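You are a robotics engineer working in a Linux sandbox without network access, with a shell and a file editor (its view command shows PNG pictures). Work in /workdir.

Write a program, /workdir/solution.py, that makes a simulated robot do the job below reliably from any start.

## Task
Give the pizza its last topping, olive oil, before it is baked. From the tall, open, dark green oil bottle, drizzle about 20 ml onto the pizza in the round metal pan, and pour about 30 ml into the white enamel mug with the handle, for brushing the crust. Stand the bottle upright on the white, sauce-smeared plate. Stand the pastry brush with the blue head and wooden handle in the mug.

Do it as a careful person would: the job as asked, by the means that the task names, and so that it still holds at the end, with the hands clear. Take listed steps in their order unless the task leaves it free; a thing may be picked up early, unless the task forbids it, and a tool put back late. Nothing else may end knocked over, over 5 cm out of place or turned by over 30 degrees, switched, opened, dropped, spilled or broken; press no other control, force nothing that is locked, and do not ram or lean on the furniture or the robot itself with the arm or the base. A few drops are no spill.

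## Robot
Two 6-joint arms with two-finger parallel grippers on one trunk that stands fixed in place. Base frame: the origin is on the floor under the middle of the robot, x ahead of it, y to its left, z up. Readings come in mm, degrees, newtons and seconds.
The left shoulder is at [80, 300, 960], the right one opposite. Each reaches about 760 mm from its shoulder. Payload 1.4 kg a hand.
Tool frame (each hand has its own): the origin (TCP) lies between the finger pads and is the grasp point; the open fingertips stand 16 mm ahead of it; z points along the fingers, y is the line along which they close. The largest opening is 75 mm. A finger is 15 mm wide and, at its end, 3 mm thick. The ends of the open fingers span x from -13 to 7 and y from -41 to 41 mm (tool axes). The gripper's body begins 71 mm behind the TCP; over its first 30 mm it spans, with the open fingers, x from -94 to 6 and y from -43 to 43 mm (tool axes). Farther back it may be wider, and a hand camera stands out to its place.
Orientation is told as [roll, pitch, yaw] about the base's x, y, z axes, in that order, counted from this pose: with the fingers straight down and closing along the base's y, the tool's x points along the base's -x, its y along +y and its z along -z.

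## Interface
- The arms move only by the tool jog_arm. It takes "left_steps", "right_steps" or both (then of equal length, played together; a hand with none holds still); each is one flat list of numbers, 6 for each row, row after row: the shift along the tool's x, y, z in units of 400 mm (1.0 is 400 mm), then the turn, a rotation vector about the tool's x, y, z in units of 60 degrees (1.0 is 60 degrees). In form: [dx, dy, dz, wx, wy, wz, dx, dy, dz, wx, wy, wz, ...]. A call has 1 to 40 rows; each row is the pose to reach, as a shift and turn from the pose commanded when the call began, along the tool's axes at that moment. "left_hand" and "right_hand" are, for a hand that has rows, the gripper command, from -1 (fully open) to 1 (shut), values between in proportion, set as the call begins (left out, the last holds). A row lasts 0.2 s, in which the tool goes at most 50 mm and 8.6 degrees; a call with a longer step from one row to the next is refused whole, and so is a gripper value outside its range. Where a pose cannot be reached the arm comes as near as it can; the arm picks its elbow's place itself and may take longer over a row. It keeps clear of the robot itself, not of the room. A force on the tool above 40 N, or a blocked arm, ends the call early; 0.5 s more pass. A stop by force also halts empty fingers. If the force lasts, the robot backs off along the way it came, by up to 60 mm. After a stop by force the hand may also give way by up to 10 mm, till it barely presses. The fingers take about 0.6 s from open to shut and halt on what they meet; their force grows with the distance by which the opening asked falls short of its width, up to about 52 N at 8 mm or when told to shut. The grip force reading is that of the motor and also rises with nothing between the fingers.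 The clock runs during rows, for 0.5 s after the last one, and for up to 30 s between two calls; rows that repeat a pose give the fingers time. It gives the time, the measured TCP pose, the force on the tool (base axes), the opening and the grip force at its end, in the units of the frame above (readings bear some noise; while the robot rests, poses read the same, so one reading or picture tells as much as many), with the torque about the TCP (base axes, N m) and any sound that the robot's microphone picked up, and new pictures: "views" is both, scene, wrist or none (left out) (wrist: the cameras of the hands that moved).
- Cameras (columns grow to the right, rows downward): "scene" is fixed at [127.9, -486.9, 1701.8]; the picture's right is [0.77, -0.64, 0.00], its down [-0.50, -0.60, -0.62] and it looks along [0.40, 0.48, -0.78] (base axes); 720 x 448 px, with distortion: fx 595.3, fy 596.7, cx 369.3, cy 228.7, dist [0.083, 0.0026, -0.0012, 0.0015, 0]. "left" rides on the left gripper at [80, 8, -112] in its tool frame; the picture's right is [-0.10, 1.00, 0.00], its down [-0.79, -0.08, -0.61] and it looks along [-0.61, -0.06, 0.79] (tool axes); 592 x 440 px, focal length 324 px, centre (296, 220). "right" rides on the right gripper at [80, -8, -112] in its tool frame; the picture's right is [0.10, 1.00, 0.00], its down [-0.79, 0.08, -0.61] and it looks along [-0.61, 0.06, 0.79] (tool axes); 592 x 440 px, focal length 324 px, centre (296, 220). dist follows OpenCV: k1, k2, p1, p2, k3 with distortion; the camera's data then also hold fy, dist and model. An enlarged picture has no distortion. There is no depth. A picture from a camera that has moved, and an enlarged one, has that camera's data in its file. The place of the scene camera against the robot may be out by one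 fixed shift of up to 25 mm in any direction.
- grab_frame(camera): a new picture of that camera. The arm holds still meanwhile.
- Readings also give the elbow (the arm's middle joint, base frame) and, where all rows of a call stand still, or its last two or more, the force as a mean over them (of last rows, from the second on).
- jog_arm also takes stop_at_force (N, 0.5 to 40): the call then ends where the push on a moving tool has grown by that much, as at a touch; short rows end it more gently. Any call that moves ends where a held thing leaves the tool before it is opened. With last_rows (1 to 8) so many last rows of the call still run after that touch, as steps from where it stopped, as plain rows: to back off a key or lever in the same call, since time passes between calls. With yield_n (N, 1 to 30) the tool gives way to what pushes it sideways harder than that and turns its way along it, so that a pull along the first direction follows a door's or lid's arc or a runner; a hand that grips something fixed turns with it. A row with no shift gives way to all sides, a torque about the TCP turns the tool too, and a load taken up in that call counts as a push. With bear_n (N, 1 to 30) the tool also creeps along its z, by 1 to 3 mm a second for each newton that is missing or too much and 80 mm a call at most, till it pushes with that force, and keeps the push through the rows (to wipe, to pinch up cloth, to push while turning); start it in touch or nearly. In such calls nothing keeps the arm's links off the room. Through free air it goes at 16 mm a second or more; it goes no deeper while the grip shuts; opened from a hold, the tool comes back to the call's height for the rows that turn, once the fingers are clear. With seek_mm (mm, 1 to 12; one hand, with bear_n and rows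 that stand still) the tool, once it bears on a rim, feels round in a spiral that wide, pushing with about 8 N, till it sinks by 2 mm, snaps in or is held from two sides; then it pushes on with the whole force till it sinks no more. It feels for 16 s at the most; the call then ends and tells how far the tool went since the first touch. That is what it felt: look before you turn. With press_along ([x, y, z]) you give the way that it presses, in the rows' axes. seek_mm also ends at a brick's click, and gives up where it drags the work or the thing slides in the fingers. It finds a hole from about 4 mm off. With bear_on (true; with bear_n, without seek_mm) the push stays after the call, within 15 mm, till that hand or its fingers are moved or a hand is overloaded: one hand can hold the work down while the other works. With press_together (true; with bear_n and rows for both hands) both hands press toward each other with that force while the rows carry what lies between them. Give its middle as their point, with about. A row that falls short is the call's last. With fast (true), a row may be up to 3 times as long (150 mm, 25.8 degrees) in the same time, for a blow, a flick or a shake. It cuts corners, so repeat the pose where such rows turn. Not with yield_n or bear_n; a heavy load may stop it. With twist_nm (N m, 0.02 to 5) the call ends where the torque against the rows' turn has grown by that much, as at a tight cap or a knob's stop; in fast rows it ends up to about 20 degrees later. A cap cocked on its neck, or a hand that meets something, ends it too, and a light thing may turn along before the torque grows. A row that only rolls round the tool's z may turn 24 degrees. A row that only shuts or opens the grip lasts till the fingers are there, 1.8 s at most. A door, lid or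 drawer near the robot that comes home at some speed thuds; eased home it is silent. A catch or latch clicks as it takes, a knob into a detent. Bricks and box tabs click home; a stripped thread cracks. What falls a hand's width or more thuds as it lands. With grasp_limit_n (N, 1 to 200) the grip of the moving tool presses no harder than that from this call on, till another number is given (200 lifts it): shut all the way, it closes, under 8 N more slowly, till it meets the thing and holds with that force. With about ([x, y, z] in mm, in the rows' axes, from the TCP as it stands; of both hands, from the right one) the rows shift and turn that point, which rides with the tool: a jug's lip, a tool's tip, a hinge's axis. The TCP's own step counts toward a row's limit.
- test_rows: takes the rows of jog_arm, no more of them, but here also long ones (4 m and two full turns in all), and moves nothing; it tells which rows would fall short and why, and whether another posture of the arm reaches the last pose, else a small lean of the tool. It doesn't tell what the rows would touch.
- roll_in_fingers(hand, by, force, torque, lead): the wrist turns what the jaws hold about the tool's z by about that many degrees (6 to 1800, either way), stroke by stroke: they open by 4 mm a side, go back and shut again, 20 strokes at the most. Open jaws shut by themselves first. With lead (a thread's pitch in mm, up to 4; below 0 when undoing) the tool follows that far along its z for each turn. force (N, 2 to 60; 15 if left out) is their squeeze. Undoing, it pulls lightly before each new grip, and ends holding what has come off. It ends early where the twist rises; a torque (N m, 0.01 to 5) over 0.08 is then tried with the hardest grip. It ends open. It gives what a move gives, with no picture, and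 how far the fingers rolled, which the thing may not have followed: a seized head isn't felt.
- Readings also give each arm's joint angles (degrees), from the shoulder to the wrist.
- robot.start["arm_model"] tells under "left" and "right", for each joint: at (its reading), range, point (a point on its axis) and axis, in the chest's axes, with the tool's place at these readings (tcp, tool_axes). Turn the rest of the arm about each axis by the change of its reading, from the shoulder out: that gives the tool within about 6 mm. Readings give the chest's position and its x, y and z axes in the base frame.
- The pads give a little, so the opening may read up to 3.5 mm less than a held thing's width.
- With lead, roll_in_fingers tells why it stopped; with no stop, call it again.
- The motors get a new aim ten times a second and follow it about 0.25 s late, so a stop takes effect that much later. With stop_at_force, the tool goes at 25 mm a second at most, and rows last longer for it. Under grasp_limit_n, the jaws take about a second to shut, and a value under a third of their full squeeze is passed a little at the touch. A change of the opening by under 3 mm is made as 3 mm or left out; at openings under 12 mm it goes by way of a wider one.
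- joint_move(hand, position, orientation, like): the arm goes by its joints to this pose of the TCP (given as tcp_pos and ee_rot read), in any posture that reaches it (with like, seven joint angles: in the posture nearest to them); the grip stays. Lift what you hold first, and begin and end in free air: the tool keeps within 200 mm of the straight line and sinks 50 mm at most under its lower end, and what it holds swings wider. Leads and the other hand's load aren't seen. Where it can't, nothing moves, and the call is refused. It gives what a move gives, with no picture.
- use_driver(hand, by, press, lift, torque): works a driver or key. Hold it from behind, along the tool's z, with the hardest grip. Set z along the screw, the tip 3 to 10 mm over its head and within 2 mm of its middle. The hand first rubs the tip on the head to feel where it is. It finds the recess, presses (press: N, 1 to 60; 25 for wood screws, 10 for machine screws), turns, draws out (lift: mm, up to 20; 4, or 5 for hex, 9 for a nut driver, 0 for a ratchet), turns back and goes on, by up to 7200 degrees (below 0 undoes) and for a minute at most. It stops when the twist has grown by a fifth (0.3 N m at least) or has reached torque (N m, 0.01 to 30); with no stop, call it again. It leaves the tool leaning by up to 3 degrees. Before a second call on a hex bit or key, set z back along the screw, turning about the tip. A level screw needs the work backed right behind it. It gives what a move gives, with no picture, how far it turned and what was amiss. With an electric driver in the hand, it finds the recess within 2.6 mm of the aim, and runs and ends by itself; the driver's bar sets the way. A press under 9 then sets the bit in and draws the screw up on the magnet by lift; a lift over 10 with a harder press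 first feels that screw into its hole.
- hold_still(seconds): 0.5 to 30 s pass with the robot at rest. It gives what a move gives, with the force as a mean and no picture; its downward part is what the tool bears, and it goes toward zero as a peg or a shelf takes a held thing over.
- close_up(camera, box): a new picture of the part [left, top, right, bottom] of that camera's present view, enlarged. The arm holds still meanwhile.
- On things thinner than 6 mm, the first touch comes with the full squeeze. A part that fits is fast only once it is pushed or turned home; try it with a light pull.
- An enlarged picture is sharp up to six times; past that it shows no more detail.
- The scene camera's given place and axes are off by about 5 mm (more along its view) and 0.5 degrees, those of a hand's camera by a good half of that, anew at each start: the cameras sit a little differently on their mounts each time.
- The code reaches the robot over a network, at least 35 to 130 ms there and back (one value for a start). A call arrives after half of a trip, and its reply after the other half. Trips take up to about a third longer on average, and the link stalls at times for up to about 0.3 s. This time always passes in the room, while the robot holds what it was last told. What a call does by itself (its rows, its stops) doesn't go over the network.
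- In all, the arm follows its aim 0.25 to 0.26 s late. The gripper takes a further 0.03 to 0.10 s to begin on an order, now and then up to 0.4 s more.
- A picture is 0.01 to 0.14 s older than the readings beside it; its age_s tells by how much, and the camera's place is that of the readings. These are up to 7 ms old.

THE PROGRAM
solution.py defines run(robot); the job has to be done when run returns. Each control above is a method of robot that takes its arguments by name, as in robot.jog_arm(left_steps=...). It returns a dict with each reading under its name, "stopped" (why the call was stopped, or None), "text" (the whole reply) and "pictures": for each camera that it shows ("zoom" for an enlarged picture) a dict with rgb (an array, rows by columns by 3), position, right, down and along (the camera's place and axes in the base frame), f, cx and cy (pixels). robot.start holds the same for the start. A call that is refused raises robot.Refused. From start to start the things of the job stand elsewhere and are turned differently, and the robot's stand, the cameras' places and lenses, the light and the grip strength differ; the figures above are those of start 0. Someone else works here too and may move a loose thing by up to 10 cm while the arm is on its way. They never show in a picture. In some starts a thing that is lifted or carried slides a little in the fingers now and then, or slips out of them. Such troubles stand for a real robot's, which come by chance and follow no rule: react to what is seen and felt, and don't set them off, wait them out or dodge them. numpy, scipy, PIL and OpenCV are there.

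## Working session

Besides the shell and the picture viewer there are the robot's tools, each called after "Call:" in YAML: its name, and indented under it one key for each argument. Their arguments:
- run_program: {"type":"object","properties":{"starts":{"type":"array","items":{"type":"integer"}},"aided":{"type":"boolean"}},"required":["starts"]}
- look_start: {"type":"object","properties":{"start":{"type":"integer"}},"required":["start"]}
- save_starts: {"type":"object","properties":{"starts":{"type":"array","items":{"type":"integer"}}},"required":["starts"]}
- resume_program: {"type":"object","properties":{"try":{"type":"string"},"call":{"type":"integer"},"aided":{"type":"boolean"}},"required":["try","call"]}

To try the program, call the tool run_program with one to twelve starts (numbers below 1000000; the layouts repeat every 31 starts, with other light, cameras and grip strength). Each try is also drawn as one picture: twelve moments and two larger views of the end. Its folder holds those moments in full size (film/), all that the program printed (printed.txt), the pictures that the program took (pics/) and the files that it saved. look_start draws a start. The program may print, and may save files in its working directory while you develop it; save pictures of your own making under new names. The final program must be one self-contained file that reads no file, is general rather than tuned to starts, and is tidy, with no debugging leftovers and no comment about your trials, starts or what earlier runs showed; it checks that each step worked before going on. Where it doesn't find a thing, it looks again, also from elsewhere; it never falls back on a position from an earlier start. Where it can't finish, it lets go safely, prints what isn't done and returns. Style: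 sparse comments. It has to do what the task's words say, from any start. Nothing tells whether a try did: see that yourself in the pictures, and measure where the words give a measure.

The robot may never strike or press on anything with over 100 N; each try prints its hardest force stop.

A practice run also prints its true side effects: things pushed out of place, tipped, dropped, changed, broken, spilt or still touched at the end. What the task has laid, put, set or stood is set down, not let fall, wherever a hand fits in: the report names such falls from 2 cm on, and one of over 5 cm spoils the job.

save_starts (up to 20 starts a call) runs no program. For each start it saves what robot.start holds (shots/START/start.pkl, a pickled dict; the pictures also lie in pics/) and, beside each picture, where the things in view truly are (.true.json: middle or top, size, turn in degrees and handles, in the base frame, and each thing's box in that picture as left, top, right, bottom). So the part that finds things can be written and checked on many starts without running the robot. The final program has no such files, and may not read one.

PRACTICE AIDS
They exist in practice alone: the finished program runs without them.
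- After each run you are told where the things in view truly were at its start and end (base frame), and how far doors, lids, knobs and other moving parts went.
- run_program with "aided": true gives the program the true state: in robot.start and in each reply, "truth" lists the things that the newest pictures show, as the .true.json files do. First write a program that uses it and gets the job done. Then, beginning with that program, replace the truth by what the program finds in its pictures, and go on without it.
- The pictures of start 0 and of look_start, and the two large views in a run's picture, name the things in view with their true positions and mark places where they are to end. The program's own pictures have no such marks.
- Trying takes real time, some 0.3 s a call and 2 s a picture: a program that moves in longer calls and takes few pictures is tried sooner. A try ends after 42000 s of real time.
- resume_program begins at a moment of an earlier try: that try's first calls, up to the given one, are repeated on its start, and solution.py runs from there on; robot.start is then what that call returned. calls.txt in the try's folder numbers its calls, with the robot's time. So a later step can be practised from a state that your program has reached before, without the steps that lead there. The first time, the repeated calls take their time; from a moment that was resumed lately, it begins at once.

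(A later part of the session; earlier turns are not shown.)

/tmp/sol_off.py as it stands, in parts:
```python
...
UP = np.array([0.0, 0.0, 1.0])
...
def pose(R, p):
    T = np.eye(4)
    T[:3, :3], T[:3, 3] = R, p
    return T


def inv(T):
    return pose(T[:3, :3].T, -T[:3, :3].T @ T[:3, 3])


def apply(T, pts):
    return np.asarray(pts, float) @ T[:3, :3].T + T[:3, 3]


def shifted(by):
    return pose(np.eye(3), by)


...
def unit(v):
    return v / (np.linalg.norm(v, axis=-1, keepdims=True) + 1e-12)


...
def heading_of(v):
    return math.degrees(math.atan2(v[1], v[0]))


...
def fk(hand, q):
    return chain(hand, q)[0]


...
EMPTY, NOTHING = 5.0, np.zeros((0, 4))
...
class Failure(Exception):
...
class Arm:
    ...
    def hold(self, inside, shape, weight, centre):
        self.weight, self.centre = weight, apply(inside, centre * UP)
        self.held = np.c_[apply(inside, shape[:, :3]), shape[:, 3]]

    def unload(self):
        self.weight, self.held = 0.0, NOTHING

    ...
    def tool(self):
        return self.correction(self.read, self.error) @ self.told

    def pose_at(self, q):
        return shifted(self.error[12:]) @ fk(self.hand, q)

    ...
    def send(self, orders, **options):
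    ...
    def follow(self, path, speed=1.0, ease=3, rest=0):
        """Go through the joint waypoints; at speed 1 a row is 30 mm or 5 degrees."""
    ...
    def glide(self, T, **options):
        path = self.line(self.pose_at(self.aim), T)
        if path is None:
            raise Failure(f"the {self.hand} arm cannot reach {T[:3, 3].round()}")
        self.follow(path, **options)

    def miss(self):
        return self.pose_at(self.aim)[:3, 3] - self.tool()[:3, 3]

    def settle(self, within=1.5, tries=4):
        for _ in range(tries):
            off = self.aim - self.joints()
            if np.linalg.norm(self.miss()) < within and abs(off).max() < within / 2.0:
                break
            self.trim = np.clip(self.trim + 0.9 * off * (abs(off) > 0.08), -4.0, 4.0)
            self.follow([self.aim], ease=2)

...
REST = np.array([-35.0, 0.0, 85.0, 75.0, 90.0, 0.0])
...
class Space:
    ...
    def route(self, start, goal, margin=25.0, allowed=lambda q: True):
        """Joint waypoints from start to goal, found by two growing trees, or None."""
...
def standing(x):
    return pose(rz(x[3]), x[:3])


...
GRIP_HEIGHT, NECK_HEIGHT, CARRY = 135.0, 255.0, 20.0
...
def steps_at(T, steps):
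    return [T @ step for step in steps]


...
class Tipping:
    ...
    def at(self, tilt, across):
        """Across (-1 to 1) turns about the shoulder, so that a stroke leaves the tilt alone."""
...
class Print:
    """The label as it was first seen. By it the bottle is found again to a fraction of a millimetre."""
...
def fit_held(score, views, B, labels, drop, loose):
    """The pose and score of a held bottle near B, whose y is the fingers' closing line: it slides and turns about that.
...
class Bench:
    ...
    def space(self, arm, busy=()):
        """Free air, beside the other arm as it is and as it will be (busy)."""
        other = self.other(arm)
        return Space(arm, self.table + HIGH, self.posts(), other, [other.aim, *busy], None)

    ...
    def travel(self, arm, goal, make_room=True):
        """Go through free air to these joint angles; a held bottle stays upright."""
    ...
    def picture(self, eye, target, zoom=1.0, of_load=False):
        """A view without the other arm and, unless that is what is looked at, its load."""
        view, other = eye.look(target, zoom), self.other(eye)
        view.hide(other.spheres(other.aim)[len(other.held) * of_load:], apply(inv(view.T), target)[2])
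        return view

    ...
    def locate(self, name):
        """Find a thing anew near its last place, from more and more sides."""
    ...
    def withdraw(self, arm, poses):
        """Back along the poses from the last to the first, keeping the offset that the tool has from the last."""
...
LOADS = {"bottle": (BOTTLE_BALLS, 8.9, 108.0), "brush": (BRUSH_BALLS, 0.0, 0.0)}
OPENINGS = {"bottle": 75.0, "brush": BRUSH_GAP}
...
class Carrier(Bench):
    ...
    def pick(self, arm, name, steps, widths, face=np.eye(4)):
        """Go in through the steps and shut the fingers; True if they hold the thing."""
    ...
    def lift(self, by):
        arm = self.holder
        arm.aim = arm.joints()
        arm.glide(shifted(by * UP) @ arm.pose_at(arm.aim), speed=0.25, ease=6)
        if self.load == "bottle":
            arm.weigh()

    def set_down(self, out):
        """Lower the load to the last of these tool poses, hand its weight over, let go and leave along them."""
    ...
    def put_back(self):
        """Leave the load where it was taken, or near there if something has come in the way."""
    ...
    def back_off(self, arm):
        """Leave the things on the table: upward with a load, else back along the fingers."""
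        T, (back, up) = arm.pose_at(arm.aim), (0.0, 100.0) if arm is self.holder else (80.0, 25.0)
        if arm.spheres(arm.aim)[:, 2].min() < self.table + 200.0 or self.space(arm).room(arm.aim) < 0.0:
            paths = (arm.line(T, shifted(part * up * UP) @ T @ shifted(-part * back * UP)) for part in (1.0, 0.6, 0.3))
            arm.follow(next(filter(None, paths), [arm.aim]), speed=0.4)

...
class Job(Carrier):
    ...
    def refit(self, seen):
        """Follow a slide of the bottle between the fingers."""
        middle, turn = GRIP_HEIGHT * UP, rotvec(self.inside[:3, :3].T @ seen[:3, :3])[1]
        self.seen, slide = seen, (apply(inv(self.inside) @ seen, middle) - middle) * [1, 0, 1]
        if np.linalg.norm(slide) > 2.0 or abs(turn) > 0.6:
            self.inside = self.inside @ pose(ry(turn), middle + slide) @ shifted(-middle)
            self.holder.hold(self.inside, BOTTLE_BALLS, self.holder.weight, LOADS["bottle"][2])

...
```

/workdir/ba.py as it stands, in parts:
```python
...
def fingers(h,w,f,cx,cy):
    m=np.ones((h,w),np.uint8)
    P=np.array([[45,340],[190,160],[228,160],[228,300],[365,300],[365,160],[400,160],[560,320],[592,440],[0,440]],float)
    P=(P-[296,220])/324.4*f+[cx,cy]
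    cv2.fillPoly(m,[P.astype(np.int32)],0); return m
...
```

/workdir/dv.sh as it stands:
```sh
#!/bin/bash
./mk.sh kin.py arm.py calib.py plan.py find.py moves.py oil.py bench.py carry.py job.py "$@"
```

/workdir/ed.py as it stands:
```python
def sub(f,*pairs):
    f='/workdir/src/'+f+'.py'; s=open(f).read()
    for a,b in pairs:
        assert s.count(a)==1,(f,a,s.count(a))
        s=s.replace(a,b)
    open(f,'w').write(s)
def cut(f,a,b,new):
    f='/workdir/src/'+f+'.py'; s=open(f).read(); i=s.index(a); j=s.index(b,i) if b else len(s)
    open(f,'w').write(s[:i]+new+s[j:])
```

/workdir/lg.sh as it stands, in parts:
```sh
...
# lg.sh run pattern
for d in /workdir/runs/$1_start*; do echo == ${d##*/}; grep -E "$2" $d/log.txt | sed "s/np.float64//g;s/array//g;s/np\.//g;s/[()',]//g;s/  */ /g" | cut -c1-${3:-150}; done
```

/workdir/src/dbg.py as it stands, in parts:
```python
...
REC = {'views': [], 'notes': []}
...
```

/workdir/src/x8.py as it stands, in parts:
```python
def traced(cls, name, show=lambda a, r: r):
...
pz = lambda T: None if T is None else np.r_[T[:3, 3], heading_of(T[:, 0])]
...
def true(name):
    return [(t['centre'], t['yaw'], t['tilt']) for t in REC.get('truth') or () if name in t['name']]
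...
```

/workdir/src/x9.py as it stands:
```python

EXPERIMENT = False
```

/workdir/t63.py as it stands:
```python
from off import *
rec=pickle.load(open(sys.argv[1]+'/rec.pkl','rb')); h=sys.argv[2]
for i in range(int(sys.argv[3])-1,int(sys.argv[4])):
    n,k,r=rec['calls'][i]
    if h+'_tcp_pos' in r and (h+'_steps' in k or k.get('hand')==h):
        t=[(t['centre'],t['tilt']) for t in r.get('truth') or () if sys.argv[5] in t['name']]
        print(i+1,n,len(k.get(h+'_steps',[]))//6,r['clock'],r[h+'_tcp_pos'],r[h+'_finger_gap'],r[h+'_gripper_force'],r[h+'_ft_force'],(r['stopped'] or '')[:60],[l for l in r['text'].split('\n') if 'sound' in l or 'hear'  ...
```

```bash
cd /workdir; cat t27.py; cat all27.sh; cat src/calib.py
```

```text
"""Kinematic dry run of the job with true poses."""
from t22 import *
import traceback
class Dry:
    def __init__(s,i,w,err=None):
        s.w=w; J=s.J=S.Job(FakeRobot(0)); J.table=740.; s.ev=[]; s.low=99; s.t=0; s.gap=[999,999]; s.V=430.; s.slide=0
        J.at=dict(pan=S.shifted(w['pan']),plate=S.shifted(w['plate']),mug=S.shifted(w['mug']),bottle=w['B'],brush=w['K'])
        J.clutter=lambda p:np.zeros(len(p))
        J.recognise=lambda n,v,h,m=None:J.at[n]
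        J.picture=lambda *a,**k:None
        def fit_held(score,views,B,*a):
            return B@S.shifted([0,0,-s.slide]),.9
        S.fit_held=fit_held
        def lvl(*a):
            if J.unbooked: s.V-=3.1*(J.unbooked[1]-1.6)**2.3
            return s.V
        S.oil_level=lvl; vu=S.__dict__.setdefault('_vu',S.volume_under); S.volume_under=lambda up,h:h if up is S.UP else vu(up,h)
        class P:
            def __init__(*a):pass
            score=None
        S.Print=P; S.fit_held_brush=lambda v,t,K,g:K; S.brush_in_mug=lambda *a:True
        for a in J.arms:
            if err is not None: a.error=err[a.hand]
            a.aim=S.REST.copy(); a.ordered=a.motors(a.aim)
            def send(orders,a=a,**k):
                a.ordered=orders[-1]; s.t+=.6+.2*len(orders); o=J.other(a); so=S.balls(o.hand,o.ordered,o.gap)
                for q in orders[::2]:
                    g=S.gaps(S.balls(a.hand,q,a.gap),so).min(); s.gap[0]=min(s.gap[0],g)
                if f'{a.hand}_hand' in k:
                    g=(1-k[f'{a.hand}_hand'])*37.5; z=a.pose_at(a.aim)[2,3]
                    a.gap=g if g>1 else 15 if z<800 else 61 if z<930 else 27
            a.send=send; a.joints=lambda a=a:a.aim; a.tool=lambda a=a:a.pose_at(a.aim); a.weigh=lambda:None; a.look=None; a.settle=lambda *x,**k:None
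            a.miss=lambda:np.array([0,0,-9.])
        for n in ('shift','watch','reach','put_back','hover'):
            def wrap(*x,f=getattr(J,n),n=n,**k):
                b=dict(J.at); t=time.time(); r=f(*x,**k)
                if n=='shift': m=x[0]; s.ev.append(f"shift {m}:{r} {(J.at[m]-b[m])[:2,3].round()} {S.angle(J.at[m],b[m]):.0f}")
                elif n=='reach':
                    T=x[2][-1]; s.ev.append(f"{x[0].hand[0]}{T[2,3]:.0f}p{np.degrees(np.arcsin(-T[2,2])):.0f}")
                elif n=='put_back': s.ev.append('back%.0f'%np.linalg.norm((J.at['bottle']-J.home)[:2,3]))
                elif n=='hover':
                    p=r[1][1]
                    if isinstance(p,S.Tipping): s.ev.append('%s%.0f,%.0f,%.0f'%(x[0][0],np.linalg.norm((p.spot-J.at[x[0]][:3,3])[:2]),p.heading,p.spin))
                elif not r: s.ev.append('NOWATCH')
                return r
            setattr(J,n,wrap)
if __name__=='__main__':
  seed=int(sys.argv[1]); rng=np.random.default_rng(seed); S.print=lambda *a:None
  if os.environ.get('GH'): S.GRIP_HEIGHT=float(os.environ['GH'])
  errs=[pickle.load(open(f,'rb'))['error'] for f in glob.glob('runs/01[3-9]*/rec.pkl')]
  for i in [int(a) for a in sys.argv[2:]] or range(31):
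    w=world(i)
    if seed>1:
        k=rng.choice(['B','K','K','B','mug','plate'])
        for _ in range(100):
            d=S.rz(rng.uniform(0,360))[:,0]*rng.uniform(50,100); n=S.shifted(d)@w[k] if k in 'BK' else w[k]+d
            R=dict(B=45,K=60,mug=60,plate=100,pan=182); P=lambda v:v[:2,3] if v.ndim==2 else v[:2]
            if all(np.linalg.norm(P(n)-P(w[o]))>R[k]+R[o] for o in R if o!=k) and (i==26 or P(n)[0]>w['pan'][0]-360): w[k]=n; print(k,d[:2].round(),end=' '); break
    D=Dry(i,w,errs[rng.integers(len(errs))] if seed else None); t=time.time(); D.slide=float(os.environ.get('SL',0))
    try:
        D.J.dose('pan'); D.J.dose('mug'); D.J.put_bottle(); D.J.put_brush(); D.J.rest(); r='ok'
    except S.Failure as e: r='FAIL '+str(e)
    print(i,r,*D.ev,'gap %.0f sim %.0f cpu %.0f'%(D.gap[0],D.t,time.time()-t),flush=True)
#!/bin/bash
(timeout 570 python t27.py $1 $(seq 0 2 30) > /tmp/a.txt 2>&1 & timeout 570 python t27.py $1 $(seq 1 2 29) > /tmp/b.txt 2>&1; wait); cat /tmp/a.txt /tmp/b.txt | cut -c1-${2:-220}


def features(view):
    """Rays and descriptors, taken from the picture and from its top-down rectification."""
    sift = cv2.SIFT_create(2000, contrastThreshold=0.012, enable_precise_upscale=True)
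    grey = cv2.cvtColor(view.rgb, cv2.COLOR_RGB2GRAY)
    plain = np.array([[1, 0, -view.centre[0]], [0, 1, -view.centre[1]], [0, 0, view.f]])
    flat = view.T[:3, :3].T @ [[1, 0, -520], [0, -1, 520], [0, 0, -280]]
    rays, codes = [], []
    for to_ray, size in ((plain, grey.shape), (flat, (1040, 1040))):
        ray = np.dstack([*np.mgrid[:size[0], :size[1]][::-1], np.ones(size)]) @ to_ray.T
        uv = (ray[..., :2] / np.maximum(ray[..., 2:], 1.0) * view.f + view.centre).astype(np.float32)
        free = cv2.erode(cv2.remap(view.free, uv, None, cv2.INTER_NEAREST), np.ones((7, 7))) * (ray[..., 2] > 1.0)
        x, y, w, h = cv2.boundingRect(free.astype(np.uint8))
        if min(w, h) < 50:
            continue
        image = cv2.remap(grey, uv[y:y + h, x:x + w], None, cv2.INTER_CUBIC, borderMode=cv2.BORDER_REPLICATE)
        points, found = sift.detectAndCompute(image, free[y:y + h, x:x + w].astype(np.uint8))
        if len(points) >= 20:
            rays.append(unit(np.array([[p.pt[0] + x, p.pt[1] + y, 1.0] for p in points]) @ to_ray.T))
            codes.append(np.sqrt(found / found.sum(1, keepdims=True)))
    return list(zip(rays, codes))


def epipolar(Ti, Tj, A, B):
    """Angular miss of matched rays and its derivative by the turn and shift of both cameras."""
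    a, b, base = A @ Ti[:3, :3].T, B @ Tj[:3, :3].T, Tj[:3, 3] - Ti[:3, 3]
    u, v = np.cross(b, base), np.cross(base, a)
    size = np.sqrt((u * u + v * v).sum(1))[:, None]
    normal = np.cross(a, b) / size
    miss = normal @ base
    normal -= np.outer(miss, base) / (base @ base)
    return miss, np.c_[np.cross(a, u) / size, -normal, np.cross(b, v) / size, normal]


def matches(views):
    found, pairs = [features(view) for view in views], []
    for i, j in itertools.combinations(range(len(views)), 2):
        rays = [np.zeros((0, 6))]
        for (A, a), (B, b) in zip(found[i], found[j]):
            alike = a @ b.T
            rows, best, back = np.arange(len(a)), alike.argmax(1), alike.argmax(0)
            first = alike[rows, best]
            alike[rows, best] = -1.0
            rays.append(np.c_[A, B[best]][(1.0 - first < 0.64 * (1.0 - alike.max(1))) & (back[best] == rows)])
        A, B = np.hsplit(np.unique(np.vstack(rays), axis=0), 2)
        near = abs(epipolar(views[i].T, views[j].T, A, B)[0]) < 0.14
        A, B = A[near], B[near]
        if len(A) < 15:
            continue
        _, agree = cv2.findEssentialMat(A[:, :2] / A[:, 2:], B[:, :2] / B[:, 2:], np.eye(3), cv2.RANSAC, 0.999, 1 / FOCAL)
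        if agree is not None and agree.sum() >= max(14, 0.4 * len(A)):
            pairs.append((i, j, A[agree.ravel() > 0], B[agree.ravel() > 0]))
    return pairs


class Calibration:
    """Fits both arms' errors so that matched rays meet and known rims lie level on one table."""

    def __init__(self, arms, views):
        self.arms, self.views = arms, views
        each = np.r_[np.repeat([0.5, 3.0, 0.3, 2.5], 3), 10.0, 4.0, 3.0]
        # Unknowns: each view's own small error, three rims' shifts, both arms' errors, the table's height.
        self.prior = np.r_[np.tile(np.repeat([math.radians(0.15), 1.0], 3), len(views)), [50.0, 50.0, 0.7] * 3, each, each, 50.0]
        self.x, self.count = np.zeros(len(self.prior)), 6 * len(views) + 9
        self.pairs = matches(views)

    def place_views(self):
        """Sets the views' poses; gives the derivative of poses and rims by the unknowns."""
        spread = np.eye(self.count, len(self.x))
        spread[self.count - 7::3, -1] = 1.0
        for i, view in enumerate(self.views):
            first, own = self.count + 15 * self.arms.index(view.arm), self.x[6 * i:6 * i + 6]
            view.arm.error = self.x[first:first + 15].copy()
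            T = view.arm.camera(view.q, view.told, view.arm.error)
            for k, step in enumerate(np.eye(15) * 0.01):
                U = view.arm.camera(view.q, view.told, view.arm.error + step)
                D = U[:3, :3] @ T[:3, :3].T
                spread[6 * i:6 * i + 6, first + k] = np.r_[(D - D.T)[[2, 0, 1], [1, 2, 0]] / 2, U[:3, 3] - T[:3, 3]] / 0.01
            view.T = pose(turned(np.degrees(own[:3])) @ T[:3, :3], T[:3, 3] + own[3:])
        return spread

    def fit(self, scales, feet=None):
        """Gives the median miss of the matched rays in pixels."""
        for scale in scales:
            spread, terms = self.place_views(), []
            for i, j, A, B in self.pairs:
                miss, J = epipolar(self.views[i].T, self.views[j].T, A, B)
                terms.append((miss * FOCAL, J * FOCAL, min(scale, 0.6) if feet else scale, np.r_[6 * i:6 * i + 6, 6 * j:6 * j + 6]))
            typical = float(np.median(abs(np.concatenate([term[0] for term in terms]))))
            for k, name in enumerate(feet or ()):
                own = np.arange(3) + self.count - 9 + 3 * k
                foot = feet[name] + spread[own] @ self.x
                for i, view in enumerate(self.views):
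                    miss, J = rim_misses(name, view, foot, rim_points(name, view, foot, 3.0 + 2.0 * scale))
                    terms.append((miss, J, scale, np.r_[6 * i:6 * i + 6, own]))
            H, g = np.zeros((self.count, self.count)), np.zeros(self.count)
            for miss, J, width, own in terms:
                weighted = J.T / (width**2 + miss**2)
                H[np.ix_(own, own)] += weighted @ J
                g[own] += weighted @ miss
            self.x -= np.linalg.solve(spread.T @ H @ spread + np.diag(self.prior**-2.0), spread.T @ g + self.x / self.prior**2)
        self.place_views()
        return typical

    def level(self):
        """The median height at which well-spread rays meet."""
        heights = []
        for i, j, A, B in self.pairs:
            Ti, Tj = self.views[i].T, self.views[j].T
            a, b, base = A @ Ti[:3, :3].T, B @ Tj[:3, :3].T, Tj[:3, 3] - Ti[:3, 3]
            ab = (a * b).sum(1)
            z = Ti[2, 3] + a[:, 2] * (a @ base - ab * (b @ base)) / (1.0 - ab**2 + 1e-9)
            heights += list(z[(ab < 0.985) & (z > 500.0)])
        return float(np.median(heights))


def calibrate(arms, views, middle, half):
    """Sets the arms' errors and the views' poses; gives the table's height."""
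    calibration = Calibration(arms, views)
    if len(calibration.pairs) < len(views) // 2:
        raise Failure("the hand cameras show too little")
    calibration.fit((30, 15, 8, 4, 2, 1, 1, 0.6, 0.6, 0.6))
    start = np.array([*middle, calibration.level() - 8.0])
    fits = {name: fit_rim(name, views, rim_candidates(name, views, start, half, 1)[0][0], 20.0) for name in RIMS}
    feet = {name: foot for name, (foot, share) in fits.items() if share > 0.3}
    if not feet:
        return start[2]
    table = np.median([foot[2] for foot in feet.values()])
    calibration.fit((3, 2, 2, 1, 1, 1, 0.7, 0.7, 0.7, 0.7), {name: np.r_[foot[:2], table] for name, foot in feet.items()})
    return table + calibration.x[-1]
```

```bash
cd /workdir; grep -nE "pick|RAISED|glide|weigh|recover|open" runs/017_start39/log.txt | sed "s/np.float64//g;s/array//g;s/np\.//g;s/[()',]//g;s/  */ /g" | cut -c1-150 | head -30; cat runs/017_start39/printed.txt | head; echo; grep -nE "pick|RAISED|glide|weigh|recover|fit_held|measure" runs/017_start41/log.txt | sed "s/np.float64//g;s/array//g;s/np\.//g;s/[()',]//g;s/  */ /g" | cut -c1-150 | head -30
```

```text
12:glide right 119.0 [ 426.7 -282.2 881.8] [-1.1 -0.8 -0.1] n20 c47 cpu0.0
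16:glide right 121.3 [ 452.5 -299.9 877.4] [-0.7 -0.6 -0.2] n22 c50 cpu0.0
20:glide right 123.6 [ 476. -316.5 875.9] [ 0.2 -0.8 1.6] n24 c53 cpu0.0
22:open right 126.6 61.2 [-1.3 0.2 -0.2] n24 c55 cpu0.0
23:pick right bottle True 61.2 n24 c55 cpu2.3
24:glide RAISED the right arm was halted: stopped in row 15 right hand: the held thing left the tool; the commanded pose is now the measured one
25:glide right 154.1 [ 470.1 -314.5 1000.8] [-13.1 10.1 -65.4] n24 c62 cpu0.0
26:glide RAISED the right arm was halted: stopped in row 8 right hand: the arm was blocked; the commanded pose is now the measured one
27:set_down RAISED the right arm was halted: stopped in row 8 right hand: the arm was blocked; the commanded pose is now the measured one
28:put_back RAISED the right arm was halted: stopped in row 8 right hand: the arm was blocked; the commanded pose is now the measured one
29:recover RAISED the right arm was halted: stopped in row 8 right hand: the arm was blocked; the commanded pose is now the measured one
30:glide right 165.4 [ 473.1 -309.2 1002. ] [-16.2 4.8 -66.6] n24 c67 cpu0.0
31:glide right 167.6 [ 499.9 -329.8 1001.6] [ -23.6 12.6 -104.2] n24 c68 cpu0.0
33:glide right 173.9 [ 507.1 -304.9 983.9] [ -30.9 -12.4 -110.5] n24 c73 cpu0.0
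34:glide right 182.2 [ 490.7 -295.4 990.9] [-14.4 -21.9 -9.3] n24 c75 cpu0.0
36:open right 186.2 75.0 [ 9.3 10.7 7.9] n24 c78 cpu0.0
39:open left 191.1 75.0 [ 6.5 0.3 -2.8] n24 c80 cpu0.0
40:open left 192.5 75.0 [ 6.5 0.3 -2.8] n24 c81 cpu0.0
41:open right 193.9 75.0 [ 5.4 7.3 11. ] n24 c82 cpu0.0
42:open right 195.3 75.0 [ 5.5 7.3 10.9] n24 c83 cpu0.0
43:recover None n24 c84 cpu2.5
72:pick RAISED lost sight of the bottle
73:open left 268.5 75.0 [ 2.3 -0.9 -3.9] n32 c102 cpu0.0
74:open left 270.8 75.0 [ 2.3 -1. -3.9] n32 c103 cpu0.0
75:open right 272.4 75.0 [0.9 0.8 1.5] n32 c104 cpu0.0
76:open right 274.1 75.0 [0.9 0.8 1.5] n32 c105 cpu0.0
77:recover None n32 c108 cpu0.1
105:pick RAISED lost sight of the bottle
106:open left 364.9 75.0 [ 1. -0.7 -9.5] n40 c126 cpu0.0
107:open left 366.9 75.0 [ 1. -0.6 -9.4] n40 c127 cpu0.0
Trouble: the right arm was halted: stopped in row 15 (right hand): the held thing left the tool; the commanded pose is now the measured one
Trouble: the right arm was halted: stopped in row 8 (right hand): the arm was blocked; the commanded pose is now the measured one
Trouble: lost sight of the bottle
Trouble: lost sight of the bottle
Trouble: lost sight of the bottle
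Trouble: lost sight of the bottle
Trouble: lost sight of the bottle
Not done: drizzle oil onto the pizza; pour oil into the mug; stand the bottle on the plate; stand the brush in the mug

12:glide right 113.9 [ 388. -253.2 883.1] [ 0.6 -0.6 0.6] n20 c46 cpu0.0
16:glide right 117.1 [ 404.6 -228.3 874.5] [2.1 0. 3.5] n22 c49 cpu0.0
20:pick right bottle False 75.0 n24 c55 cpu1.8
24:glide right 141.2 [ 387.3 -251.6 883.8] [ 0.1 0.8 -0.6] n26 c61 cpu0.0
28:glide right 143.7 [ 407.6 -227.5 878.4] [0.8 0.6 0. ] n28 c64 cpu0.0
32:glide right 146.0 [ 428.4 -205.1 878.5] [ 0.3 -0.8 0.2] n30 c67 cpu0.0
35:pick right bottle True 62.0 n30 c68 cpu1.5
36:glide right 153.1 [ 432.1 -204.4 986.7] [-3.4 -0.8 -7.9] n30 c69 cpu0.0
37:weigh 8.014681941277589 n30 c69 cpu0.0
39:fit_held [-11.5 2.4 3.2] [ 0.1 13.6 4.1] 0.25 n32 c74 cpu2.2
42:fit_held [ -3.3 1. -21. ] [ 0.7 -7.5 5.6] 0.25 n34 c79 cpu2.4
45:fit_held [3.4 1. 5.4] [ 0.3 12.2 -1.3] 0.23 n36 c84 cpu2.0
47:measure V 251.0 {pan: [] dtype=float64 mug: [] dtype=float64} bias 0.00 [ 11.3 0. 150.8] 185.0 n36 c84 cpu14.9
52:glide right 226.9 [ 451.7 -246.6 953.9] [-0.8 1.8 -1.4] n38 c93 cpu0.0
53:glide right 229.1 [ 472.3 -226.7 938.9] [ -6.2 -0.7 -24.4] n38 c94 cpu0.0
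55:glide right 235.2 [ 469.3 -218. 935.5] [ -3.2 -9.3 -45. ] n38 c99 cpu0.0
```

```bash
cd /workdir; python t63.py runs/017_start39 right 53 66 bottle; python t63.py runs/017_start33 right 1 400 brush | grep -B3 -A6 "left the tool" | cut -c1-200 | head -40; python t63.py runs/017_start34 right 48 62 bottle
```

```text
53 jog_arm 5 123.6 [486.9, -314.3, 867.0] 75.0 0.0 [-5.1, -0.1, 2.1]  [] [([476.0, -310.0, 884.0], 0)]
54 jog_arm 2 124.6 [487.8, -315.4, 867.8] 75.0 0.0 [-0.9, 0.6, -0.2]  [] [([476.0, -310.0, 884.0], 0)]
55 jog_arm 6 126.6 [488.5, -315.3, 868.8] 61.2 56.5 [-1.9, -0.1, 0.3]  [] [([476.0, -310.0, 884.0], 0)]
56 jog_arm 21 130.6 [500.4, -326.9, 991.6] 21.2 55.3 [1.2, 0.1, 1.0] stopped in row 15 (right hand): the held thing left the tool [] [([454.0, -295.0, 885.0], 2)]
57 joint_move 0 131.4 [501.2, -327.1, 996.5] 21.2 56.2 [-0.6, -1.2, -11.4]  [] [([456.0, -296.0, 887.0], 3)]
58 jog_arm 12 134.4 [501.3, -327.3, 1101.6] 21.2 55.9 [-0.1, 0.0, -10.2]  [] [([457.0, -296.0, 992.0], 3)]
61 jog_arm 10 152.0 [459.7, -295.3, 989.1] 21.2 55.7 [0.8, -0.3, -1.5]  [] [([405.0, -261.0, 886.0], 5)]
62 jog_arm 7 154.1 [483.2, -312.4, 993.0] 21.1 55.9 [-2.5, -1.5, 11.2]  [] [([424.0, -269.0, 886.0], 8)]
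63 jog_arm 8 156.8 [510.1, -328.6, 995.7] 21.1 56.1 [0.1, -0.2, 0.9] stopped in row 8 (right hand): the arm was blocked; the comm [] [([440.0, -279.0, 886.0], 13)]
64 joint_move 0 157.7 [510.8, -329.0, 1003.6] 20.9 56.0 [-0.3, 0.6, -13.9]  [] [([444.0, -279.0, 891.0], 12)]
65 jog_arm 12 160.7 [510.5, -329.1, 1110.9] 20.9 56.5 [-0.4, -0.4, -9.2]  [] [([444.0, -279.0, 997.0], 11)]
66 jog_arm 10 163.4 [459.8, -296.0, 990.4] 21.1 56.4 [4.8, 0.0, -3.2]  [] [([401.0, -257.0, 886.0], 9)]
48 jog_arm 2 119.1 [376.9, -154.3, 876.5] 75.0 0.1 [-0.2, -0.4, -1.3]  [] [([436.0, -146.0, 884.0], 0)]
49 jog_arm 2 120.2 [377.5, -154.3, 877.3] 75.0 0.1 [-1.4, 0.0, -1.7]  [] [([436.0, -146.0, 884.0], 0)]
50 jog_arm 2 121.2 [378.7, -153.3, 879.2] 75.0 0.0 [0.4, 0.0, -0.4]  [] [([436.0, -146.0, 884.0], 0)]
53 jog_arm 5 123.8 [412.3, -145.2, 878.4] 75.0 0.0 [-2.6, -0.6, 0.7]  [] [([436.0, -146.0, 884.0], 0)]
54 jog_arm 2 124.8 [412.6, -147.4, 877.1] 75.0 0.1 [-1.5, -0.3, 0.5]  [] [([436.0, -146.0, 884.0], 0)]
55 jog_arm 2 125.9 [413.5, -148.1, 877.4] 75.0 0.0 [-0.6, 0.9, 1.8]  [] [([436.0, -146.0, 884.0], 0)]
56 jog_arm 2 126.9 [411.4, -149.8, 874.8] 75.0 0.1 [0.0, 0.5, 1.7]  [] [([436.0, -146.0, 884.0], 0)]
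57 jog_arm 2 128.0 [409.8, -150.4, 873.3] 75.0 0.1 [0.8, 0.2, 0.0]  [] [([436.0, -146.0, 884.0], 0)]
60 jog_arm 5 130.4 [434.8, -147.1, 870.7] 75.0 0.0 [-3.1, -0.9, 0.7]  [] [([436.0, -146.0, 884.0], 0)]
61 jog_arm 2 131.4 [440.1, -144.9, 874.6] 75.0 0.0 [-3.0, -1.0, 2.2]  [] [([436.0, -146.0, 884.0], 0)]
62 jog_arm 2 132.4 [441.1, -144.2, 873.4] 75.0 0.0 [-2.2, -0.5, 1.6]  [] [([436.0, -146.0, 884.0], 0)]Traceback (most recent call last):
  File "/workdir/t63.py", line 4, in <module>
    n,k,r=rec['calls'][i]
          ~~~~~~~~~~~~^^^
IndexError: list index out of range
```

```bash
cd /workdir; cp -r src src_bak2; cat > /tmp/e1.py <<'EOF'
from ed import sub,cut
sub('arm',
("        self.weight, self.centre, self.held = 0.0, np.zeros(3), NOTHING\n        self.lead,",
 "        self.weight, self.centre, self.held, self.width = 0.0, np.zeros(3), NOTHING, 0.0\n        self.lead,"),
("        self.weight, self.held = 0.0, NOTHING\n\n    def weigh", "        self.weight, self.held, self.width = 0.0, NOTHING, 0.0\n\n    def weigh"),
("        if len(self.held) and self.gap < EMPTY:\n            raise Failure(f\"the {self.hand} hand has lost what it held\")",
 "        if self.gap < 0.6 * self.width:\n            raise Failure(f\"the {self.hand} hand has lost its hold\")"),
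("    def open(self, width, rows=4, **options):\n        self.send([self.ordered] * rows, **{f\"{self.hand}_hand\": 1.0 - 2.0 * width / 75.0}, **options)",
 '''    def sink(self, poses):
        """Go down through the poses till something bears the tool; tells whether it does."""
        for T in poses:
            before, step = self.tool()[2, 3], self.pose_at(self.aim)[2, 3] - T[2, 3]
            self.glide(T, speed=0.2, ease=2)
            if before - self.tool()[2, 3] < step / 3.0 and self.miss()[2] < -9.0:
                return True
        return False

    def open(self, width, rows=4):
        self.send([self.ordered] * rows, **{f"{self.hand}_hand": 1.0 - 2.0 * width / 75.0})'''))
cut('carry','    @staticmethod\n    def touch_down','    def pick(','''    @staticmethod
    def touch_down(arm, T):
        """Sink from this pose till the fingertips stand on the table, and again once they are nearly shut."""
        poses = (shifted(-depth * UP) @ T for depth in np.arange(8.0, 45.0, 6.0))
        arm.sink(poses)
        arm.open(26.0)
        arm.sink(poses)

''')
sub('carry',("        self.inside = inv(self.steps[-1])\n        arm.hold(", "        self.inside, arm.width = inv(self.steps[-1]), arm.gap\n        arm.hold("))
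cut('carry','    def set_down(','    def free_places','''    def set_down(self, out):
        """Lower the load by feel to the last of these tool poses, hand its weight over, let go and leave along them."""
        arm, T = self.holder, out[-1]
        arm.settle()
        start = arm.pose_at(arm.aim)
        aside, height = (start - T)[:3, 3] * [1, 1, 0], start[2, 3] - T[2, 3]
        if not arm.sink(shifted(aside * np.interp(z, [CARRY, max(height, CARRY + 1.0)], [0.0, 1.0]) + z * UP) @ T
                        for z in np.arange(height - 10.0, min(height, 0.0) - 55.0, -10.0)):
            arm.glide(start, speed=0.4)
            raise Failure(f"found nothing under the {self.load}")
        if arm.weight:
            arm.weight *= 0.7
            arm.follow([arm.aim], ease=4, rest=1)
        T = shifted(-arm.miss()[2] * UP) @ arm.pose_at(arm.aim)
        self.release(T)
        arm.glide(T, speed=0.2, ease=6)
        arm.settle(tries=2)
        arm.open(OPENINGS[self.load], rows=5)
        self.withdraw(arm, out)

    def release(self, T):
        """Count the load as standing on the table under this tool pose."""
        now = T @ self.inside @ self.frame
        self.at[self.load] = standing([*now[:2, 3], self.home[2, 3], heading_of(now[:, 0])])
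        self.holder.unload()
        self.holder = None

    def let_down(self):
        """Set the load down right under where it hangs."""
        T = self.holder.pose_at(self.holder.aim)
        T = shifted((self.home - T @ self.inside)[2, 3] * UP) @ T
        self.set_down(steps_at(T @ inv(self.steps[-1]), self.steps))

''')
sub('carry',("                self.lift(CARRY)\n                self.set_down(", "                self.lift(CARRY)\n                arm.glide(shifted(CARRY * UP) @ goal @ self.steps[-1], speed=0.3)\n                self.set_down("))
cut('carry','        if self.holder:\n            arm = self.holder\n            now','        for arm in self.arms:\n            arm.open(min','''        if self.holder:
            arm, self.missing = self.holder, self.load
            if arm.gap < EMPTY:
                self.release(arm.tool())
                arm.follow([arm.aim], ease=4)
            else:
                if arm.gap < arm.width - 10.0 and self.load == "bottle":
                    self.inside = self.inside @ shifted((GRIP_HEIGHT - NECK_HEIGHT) * UP)
                    arm.hold(self.inside, *LOADS["bottle"])
                arm.width = arm.gap
                now = arm.tool() @ self.inside
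                if now[2, 3] < self.table + 40.0 or np.linalg.norm((now - self.home)[:2, 3]) < 30.0:
                    self.let_down()
                else:
                    self.back_off(arm)
                    self.put_back()
''')
EOF
python /tmp/e1.py
```

```text
(no output)
```

```bash
cd /workdir; cat > /tmp/e2.py <<'EOF'
from ed import sub,cut
cut('carry','    def set_down(','    def let_down','''    def set_down(self, out):
        """Lower the load by feel to the last of these tool poses, hand its weight over, let go and leave along them."""
        arm, T = self.holder, out[-1]
        arm.settle()
        start = arm.pose_at(arm.aim)
        aside, height = (start - T)[:3, 3] * [1, 1, 0], start[2, 3] - T[2, 3]
        poses = (shifted(aside * np.interp(z, [CARRY, max(height, CARRY + 1.0)], [0.0, 1.0]) + z * UP) @ T
                 for z in np.arange(height - 9.0, min(height, 0.0) - 65.0, -9.0))
        if not all(arm.sink(poses) for _ in range(2 if arm.weight else 1)):
            arm.glide(start, speed=0.4)
            raise Failure(f"found nothing under the {self.load}")
        borne = shifted(-arm.miss()[2] * UP) @ arm.pose_at(arm.aim)
        self.release(borne, (T @ self.inside)[2, 3])
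        arm.glide(borne, speed=0.2, ease=6)
        arm.settle(tries=2)
        arm.open(OPENINGS[self.load], rows=5)
        self.withdraw(arm, out)

    def release(self, T, height):
        """Count the load as standing free at this height under the tool pose."""
        now = T @ self.inside @ self.frame
        self.at[self.load] = standing([*now[:2, 3], height, heading_of(now[:, 0])])
        self.holder.unload()
        self.holder = None

''')
sub('carry',("self.release(arm.tool())","self.release(arm.tool(), self.home[2, 3])"),
("""                now = arm.tool() @ self.inside
                if now[2, 3] < self.table + 40.0 or np.linalg.norm((now - self.home)[:2, 3]) < 30.0:
""","""                if (arm.tool() @ self.inside)[2, 3] < self.table + 40.0:
"""))
EOF
python /tmp/e2.py; sed -n 1,75p src/carry.py
```

```text
# For what is carried: its spheres, its weight and the height of its centre; the fingers' opening beside it; its outline.
LOADS = {"bottle": (BOTTLE_BALLS, 8.9, 108.0), "brush": (BRUSH_BALLS, 0.0, 0.0)}
OPENINGS = {"bottle": 75.0, "brush": BRUSH_GAP}
OUTLINES = {"bottle": np.vstack([ring(np.zeros(3), 16.0 * k, 6 * k + 1) for k in range(4)]),
            "brush": np.array([[u, v, 0.0] for u in range(-110, 111, 10) for v in range(-24, 25, 12)])}


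class Carrier(Bench):
    """Takes, carries and sets down one thing at a time."""

    def __init__(self, robot):
        super().__init__(robot)
        self.holder, self.load, self.missing = None, None, None
        # The load's pose in the tool, where it came from, the steps to its grip, and its true frame in the one used for these.
        self.inside, self.home, self.steps, self.frame = None, None, None, None

    @staticmethod
    def touch_down(arm, T):
        """Sink from this pose till the fingertips stand on the table, and again once they are nearly shut."""
        poses = (shifted(-depth * UP) @ T for depth in np.arange(8.0, 45.0, 6.0))
        arm.sink(poses)
        arm.open(26.0)
        arm.sink(poses)

    def pick(self, arm, name, steps, widths, face=np.eye(4)):
        """Go in through the steps and shut the fingers; True if they hold the thing."""
        if not self.reach(arm, name, steps, OPENINGS[name]):
            return False
        if name == "brush":
            self.touch_down(arm, self.at[name] @ steps[-1])
        arm.open(0.0, rows=6)
        if not widths[0] < arm.gap < widths[1]:
            arm.open(OPENINGS[name])
            self.withdraw(arm, steps_at(self.at[name], steps))
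            self.locate(name)
            return False
        self.holder, self.load, self.home, self.frame = arm, name, self.at.pop(name) @ face, inv(face)
        self.steps = steps_at(self.frame, steps)
        self.inside, arm.width = inv(self.steps[-1]), arm.gap
        arm.hold(self.inside, *LOADS[name])
        return True

    def lift(self, by):
        arm = self.holder
        arm.aim = arm.joints()
        arm.glide(shifted(by * UP) @ arm.pose_at(arm.aim), speed=0.25, ease=6)
        if self.load == "bottle":
            arm.weigh()

    def set_down(self, out):
        """Lower the load by feel to the last of these tool poses, hand its weight over, let go and leave along them."""
        arm, T = self.holder, out[-1]
        arm.settle()
        start = arm.pose_at(arm.aim)
        aside, height = (start - T)[:3, 3] * [1, 1, 0], start[2, 3] - T[2, 3]
        poses = (shifted(aside * np.interp(z, [CARRY, max(height, CARRY + 1.0)], [0.0, 1.0]) + z * UP) @ T
                 for z in np.arange(height - 9.0, min(height, 0.0) - 65.0, -9.0))
        if not all(arm.sink(poses) for _ in range(2 if arm.weight else 1)):
            arm.glide(start, speed=0.4)
            raise Failure(f"found nothing under the {self.load}")
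        borne = shifted(-arm.miss()[2] * UP) @ arm.pose_at(arm.aim)
        self.release(borne, (T @ self.inside)[2, 3])
        arm.glide(borne, speed=0.2, ease=6)
        arm.settle(tries=2)
        arm.open(OPENINGS[self.load], rows=5)
        self.withdraw(arm, out)

    def release(self, T, height):
        """Count the load as standing free at this height under the tool pose."""
        now = T @ self.inside @ self.frame
        self.at[self.load] = standing([*now[:2, 3], height, heading_of(now[:, 0])])
        self.holder.unload()
        self.holder = None
```

```bash
cd /workdir; cat > /tmp/e3.py <<'EOF'
from ed import sub,cut
cut('carry','    def set_down(','    def release','''    def set_down(self, out):
        """Lower the load by feel to the last of these tool poses, hand its weight over, let go and leave along them."""
        arm, T, weight = self.holder, out[-1], self.holder.weight
        arm.settle()
        start = arm.pose_at(arm.aim)
        aside, height = (start - T)[:3, 3] * [1, 1, 0], start[2, 3] - T[2, 3]
        touched = arm.sink(shifted(aside * np.interp(z, [CARRY, max(height, CARRY + 1.0)], [0.0, 1.0]) + z * UP) @ T
                           for z in np.arange(height - 8.0, min(height, 0.0) - 50.0, -8.0))
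        if touched:
            arm.weight = 0.0
            arm.glide(shifted(-arm.miss()[2] * UP) @ arm.pose_at(arm.aim), speed=0.2, ease=8)
        if not touched or arm.miss()[2] > 12.0:
            arm.weight = weight
            arm.glide(start, speed=0.4, ease=6)
            raise Failure(f"found nothing under the {self.load}")
        self.release(arm.tool(), (T @ self.inside)[2, 3])
        arm.settle(tries=2)
        arm.open(OPENINGS[self.load], rows=5)
        self.withdraw(arm, out)

''')
sub('job',
("[(108.0, 150.0), (122.0, 185.0), (96.0","[(122.0, 185.0), (108.0, 150.0), (96.0"),
("""                self.print = None
                return self.lift(100.0)
        raise Failure("could not take the bottle")
""","""                self.print = None
                self.lift(100.0)
                if self.sits_well():
                    return
                self.let_down()
                self.locate("bottle")
        raise Failure("could not take the bottle")

    def sits_well(self):
        \"\"\"False if the bottle that has just been lifted is seen to hang low between the fingers.\"\"\"
        B = self.holder.tool() @ self.inside
        views = [self.picture(eye, apply(B, 100.0 * UP), of_load=True) for eye in self.arms]
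        found, score = fit_held(bottle_score, views, B, self.frame, 90, True)
        if score > 0.28 and (found - B)[2, 3] < -18.0:
            self.refit(inv(self.holder.tool()) @ found)
            return False
        return True
"""),
("        for turn, height in self.angles * 2:\n","        readings = []\n        for turn, height in self.angles * 2:\n"),
("self.frame, 30, True)\n                if score > (0.45 if self.print else 0.2):","self.frame, 45, True)\n                if score > (0.45 if self.print else 0.29):"),
("""                    if volume and (self.volume is None or -9.0 < self.volume - volume < 70.0):
                        self.print = self.print or Print(views[-1], found @ self.frame)
                        return volume
""","""                    if volume and (any(abs(volume - earlier) < 6.0 for earlier in readings)
                                   or self.volume and -9.0 < self.volume - volume < 40.0):
                        self.print = self.print or Print(views[-1], found @ self.frame)
                        return volume
                    readings += [volume] * bool(volume)
"""),
("range(10):\n        try","range(14):\n        try"),("attempt < 7:\n                todo","attempt < 11:\n                todo"))
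cut('bench','    def travel(','    def watch','''    def travel(self, arm, goal, make_room=True):
        """Go through free air to these joint angles; a bottle stays upright, a brush is not carried over the pizza."""
        if abs(arm.aim - goal).max() < 0.1:
            return
        other, loaded, rules = self.other(arm), arm.weight > 2.0, [lambda q: True]
        if loaded:
            rules = [lambda q: fk(arm.hand, q)[2, :3] @ unit(arm.held[-1, :3] - arm.held[0, :3]) > 0.93]
        elif len(arm.held):
            apart = lambda q: np.linalg.norm((apply(arm.pose_at(q), arm.held[:, :3].mean(0)) - self.at["pan"][:3, 3])[:2])
            least = min(220.0, apart(arm.aim) - 10.0, apart(goal) - 10.0)
            rules.insert(0, lambda q: apart(q) > least)
        find = lambda: next(filter(None, (self.space(arm).route(arm.aim, goal, allowed=rule) for rule in rules)), None)
        path = find()
        if path is None and make_room and not len(other.held):
            self.travel(other, REST, False)
            path = find()
        if path is None:
            raise Failure(f"no free way for the {arm.hand} arm")
        arm.follow(path, speed=0.7 if loaded else 1.0, rest=1)

''')
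sub('dbg',
("    REC['views'].append(dict(v=v, by=names, clock=self.clock, truth=REC.get('truth')))\n",
 "    REC['views'].append(dict(hand=v.arm.hand, q=v.q, told=v.told, T=v.T, f=v.f, centre=v.centre, by=names, clock=self.clock, truth=REC.get('truth'), sig=v.rgb[::97, ::89].copy()))\n"),
("Arm.look = _traced\n","""Arm.look = _traced
_calibrate = calibrate
def calibrate(arms, views, *a):
    r = _calibrate(arms, views, *a)
    for v in views: REC['views'][v.n]['T'] = v.T
    return r
"""))
cut('dbg',"; out['views'] = []","    out['error']","\n")
EOF
python /tmp/e3.py; tail -8 src/dbg.py; grep -n "hide" src/*.py
```

```text
            if r.get('truth'): REC['truth'] = r['truth']
            REC['calls'].append((n, k, {a: b for a, b in r.items() if a != 'pictures'}))
            return r
        return g
def dump(arms):
    out = dict(REC); out.pop('arm', 0)
    out['error'] = {a.hand: a.error for a in arms}; out['mount'] = {a.hand: a.mount for a in arms}
    pickle.dump(out, open('rec.pkl', 'wb'))
src/arm.py:42:    def hide(self, spheres, depth):
src/bench.py:84:        view.hide(other.spheres(other.aim)[len(other.held) * of_load:], apply(inv(view.T), target)[2])
```

```bash
cd /workdir; cat >> src/x8.py <<'EOF'
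EOF
python - <<'EOF'
from ed import sub
sub('x8',("traced(Carrier, 'put_back');","traced(Job, 'sits_well', lambda a, r: (r, pz(a[0].holder.tool() @ a[0].inside), true('bottle')))\ntraced(Arm, 'sink', lambda a, r: (r, a[0].clock, a[0].tool()[:3, 3], a[0].miss()))\ntraced(Carrier, 'let_down'); traced(Carrier, 'put_back');"))
EOF
./dv.sh dbg.py x9.py x8.py; python -m pyflakes solution.py 2>/dev/null | head
```

```text
1967 ../solution.py
```

Call:
run_program:
  starts: [39,41,35,37]
  aided: true

```text
start 39: the program ran to its end; ended at 998 s after 418 calls; force stops 0; side effects: none; picture: runs/018_start39/film.png
truly, at the start (base frame, mm): olive oil bottle middle [476.0, -310.0, 884.0], turned -122.0 degrees; pizza pan middle [741.0, 57.0, 763.0], turned 90.0 degrees; enamel mug middle [424.0, 147.0, 780.0], turned -176.0 degrees; side plate middle [835.0, -283.0, 750.0], turned 59.0 degrees; pastry brush middle [527.0, 341.0, 746.0], turned -154.0 degrees; mug top [439.0, 148.0, 744.0], turned -176.0 degrees; green pepper strip middle [603.0, 46.0, 757.0], turned 90.0 degrees
truly, at the end (base frame, mm): olive oil bottle middle [799.0, -283.0, 890.0], turned -89.0 degrees; pizza pan middle [741.0, 57.0, 763.0], turned 90.0 degrees; enamel mug middle [424.0, 147.0, 780.0], turned -177.0 degrees; side plate middle [835.0, -283.0, 750.0], turned 58.0 degrees; pastry brush middle [451.0, 185.0, 827.0], turned -111.0 degrees; large glass bowl middle [490.0, 580.0, 779.0], turned 90.0 degrees
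Trouble: the right arm was halted: stopped in row 10 (right hand): the held thing left the tool; the commanded pose is now the measured one
pan: 20.7 ml of oil
mug: 29.5 ml of oil
Trouble: the plate is out of reach
Trouble: the left arm was halted: stopped in row 6 (left hand): the held thing left the tool; the commanded pose is now the measured one
Done.

start 41: the program ran to its end; ended at 669 s after 252 calls; force stops 0; side effects: none; picture: runs/018_start41/film.png
truly, at the start (base frame, mm): olive oil bottle middle [435.0, -207.0, 884.0], turned -127.0 degrees; pizza pan middle [641.0, 107.0, 763.0], turned 90.0 degrees; enamel mug middle [377.0, 12.0, 780.0], turned 170.0 degrees; side plate middle [638.0, -228.0, 750.0], turned -147.0 degrees; pastry brush middle [558.0, 400.0, 746.0], turned 119.0 degrees; garlic slice middle [496.0, 161.0, 755.0], turned 90.0 degrees; green pepper strip middle [503.0, 96.0, 757.0], turned 90.0 degrees; red pepper strip middle [507.0, 142.0, 756.0], turned 90.0 degrees; green pepper strip middle [530.0, 136.0, 759.0], turned 90.0 degrees; green pepper strip middle [516.0, 52.0, 757.0], turned 90.0 degrees; red pepper strip middle [537.0, 189.0, 756.0], turned 90.0 degrees; onion sliver middle [526.0, 68.0, 755.0], turned 90.0 degrees; red pepper strip middle [542.0, 163.0, 756.0], turned 90.0 degrees; green pepper strip middle [546.0, 142.0, 756.0], turned 90.0 degrees; red pepper strip middle [539.0, 93.0, 757.0], turned 90.0 degrees; green pepper strip middle [546.0, 215.0, 761.0], turned 90.0 degrees
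truly, at the end (base frame, mm): olive oil bottle middle [637.0, -224.0, 890.0], turned -173.0 degrees; pizza pan middle [641.0, 107.0, 763.0], turned 90.0 degrees; enamel mug middle [378.0, 10.0, 780.0], turned 169.0 degrees; side plate middle [638.0, -228.0, 750.0], turned -147.0 degrees; pastry brush middle [372.0, -25.0, 826.0], turned 59.0 degrees; large glass bowl middle [390.0, 630.0, 779.0], turned 90.0 degrees
pan: 18.8 ml of oil
mug: 29.3 ml of oil
Done.

start 35: the program ran to its end; ended at 618 s after 244 calls; force stops 0; side effects: none; picture: runs/018_start35/film.png
truly, at the start (base frame, mm): olive oil bottle middle [435.0, -247.0, 884.0], turned -53.0 degrees; pizza pan middle [691.0, 57.0, 763.0], turned 90.0 degrees; enamel mug middle [387.0, -24.0, 780.0], turned 146.0 degrees; side plate middle [654.0, -317.0, 750.0], turned -4.0 degrees; pastry brush middle [566.0, 395.0, 746.0], turned 150.0 degrees; mug top [399.0, -32.0, 744.0], turned 146.0 degrees; green pepper strip middle [553.0, 46.0, 757.0], turned 90.0 degrees; red pepper strip middle [557.0, 92.0, 756.0], turned 90.0 degrees; green pepper strip middle [580.0, 86.0, 759.0], turned 90.0 degrees; green pepper strip middle [566.0, 2.0, 757.0], turned 90.0 degrees; onion sliver middle [576.0, 18.0, 755.0], turned 90.0 degrees; red pepper strip middle [587.0, 139.0, 756.0], turned 90.0 degrees; red pepper strip middle [589.0, 43.0, 757.0], turned 90.0 degrees; green pepper strip middle [596.0, 92.0, 756.0], turned 90.0 degrees; green pepper strip middle [596.0, 165.0, 761.0], turned 90.0 degrees
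truly, at the end (base frame, mm): olive oil bottle middle [661.0, -313.0, 890.0], turned -91.0 degrees; pizza pan middle [691.0, 57.0, 763.0], turned 90.0 degrees; enamel mug middle [387.0, -24.0, 780.0], turned 146.0 degrees; side plate middle [654.0, -317.0, 750.0], turned -4.0 degrees; pastry brush middle [375.0, -64.0, 827.0], turned 52.0 degrees; mug top [399.0, -33.0, 744.0], turned 146.0 degrees; large glass bowl middle [440.0, 580.0, 779.0], turned 90.0 degrees
pan: 19.9 ml of oil
mug: 33.3 ml of oil
Done.

start 37: the program ran to its end; ended at 787 s after 326 calls; force stops 0; side effects: none; picture: runs/018_start37/film.png
truly, at the start (base frame, mm): olive oil bottle middle [521.0, -189.0, 884.0], turned -41.0 degrees; pizza pan middle [691.0, 57.0, 763.0], turned 90.0 degrees; enamel mug middle [383.0, -50.0, 780.0], turned 178.0 degrees; side plate middle [683.0, -321.0, 750.0], turned 0.0 degrees; pastry brush middle [612.0, 368.0, 746.0], turned 179.0 degrees; mug top [398.0, -51.0, 744.0], turned 178.0 degrees; green pepper strip middle [553.0, 46.0, 757.0], turned 90.0 degrees; red pepper strip middle [557.0, 93.0, 756.0], turned 90.0 degrees; green pepper strip middle [566.0, 3.0, 757.0], turned 90.0 degrees; green pepper strip middle [580.0, 86.0, 759.0], turned 90.0 degrees; red pepper strip middle [587.0, 140.0, 756.0], turned 90.0 degrees; red pepper strip middle [592.0, 113.0, 756.0], turned 90.0 degrees; red pepper strip middle [589.0, 44.0, 757.0], turned 90.0 degrees; green pepper strip middle [596.0, 92.0, 756.0], turned 90.0 degrees; green pepper strip middle [596.0, 165.0, 761.0], turned 90.0 degrees; green pepper strip middle [601.0, 16.0, 757.0], turned 90.0 degrees
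truly, at the end (base frame, mm): olive oil bottle middle [689.0, -319.0, 890.0], turned -91.0 degrees; pizza pan middle [691.0, 57.0, 763.0], turned 90.0 degrees; enamel mug middle [382.0, -51.0, 780.0], turned 179.0 degrees; side plate middle [683.0, -321.0, 750.0], turned 0.0 degrees; pastry brush middle [381.0, -86.0, 826.0], turned 66.0 degrees; large glass bowl middle [440.0, 580.0, 779.0], turned 90.0 degrees; green pepper strip middle [436.0, 784.0, 784.0], turned 90.0 degrees; green pepper strip middle [413.0, 785.0, 778.0], turned 90.0 degrees; red pepper strip middle [428.0, 796.0, 787.0], turned 89.0 degrees
pan: 18.8 ml of oil
mug: 31.4 ml of oil
Done.
```

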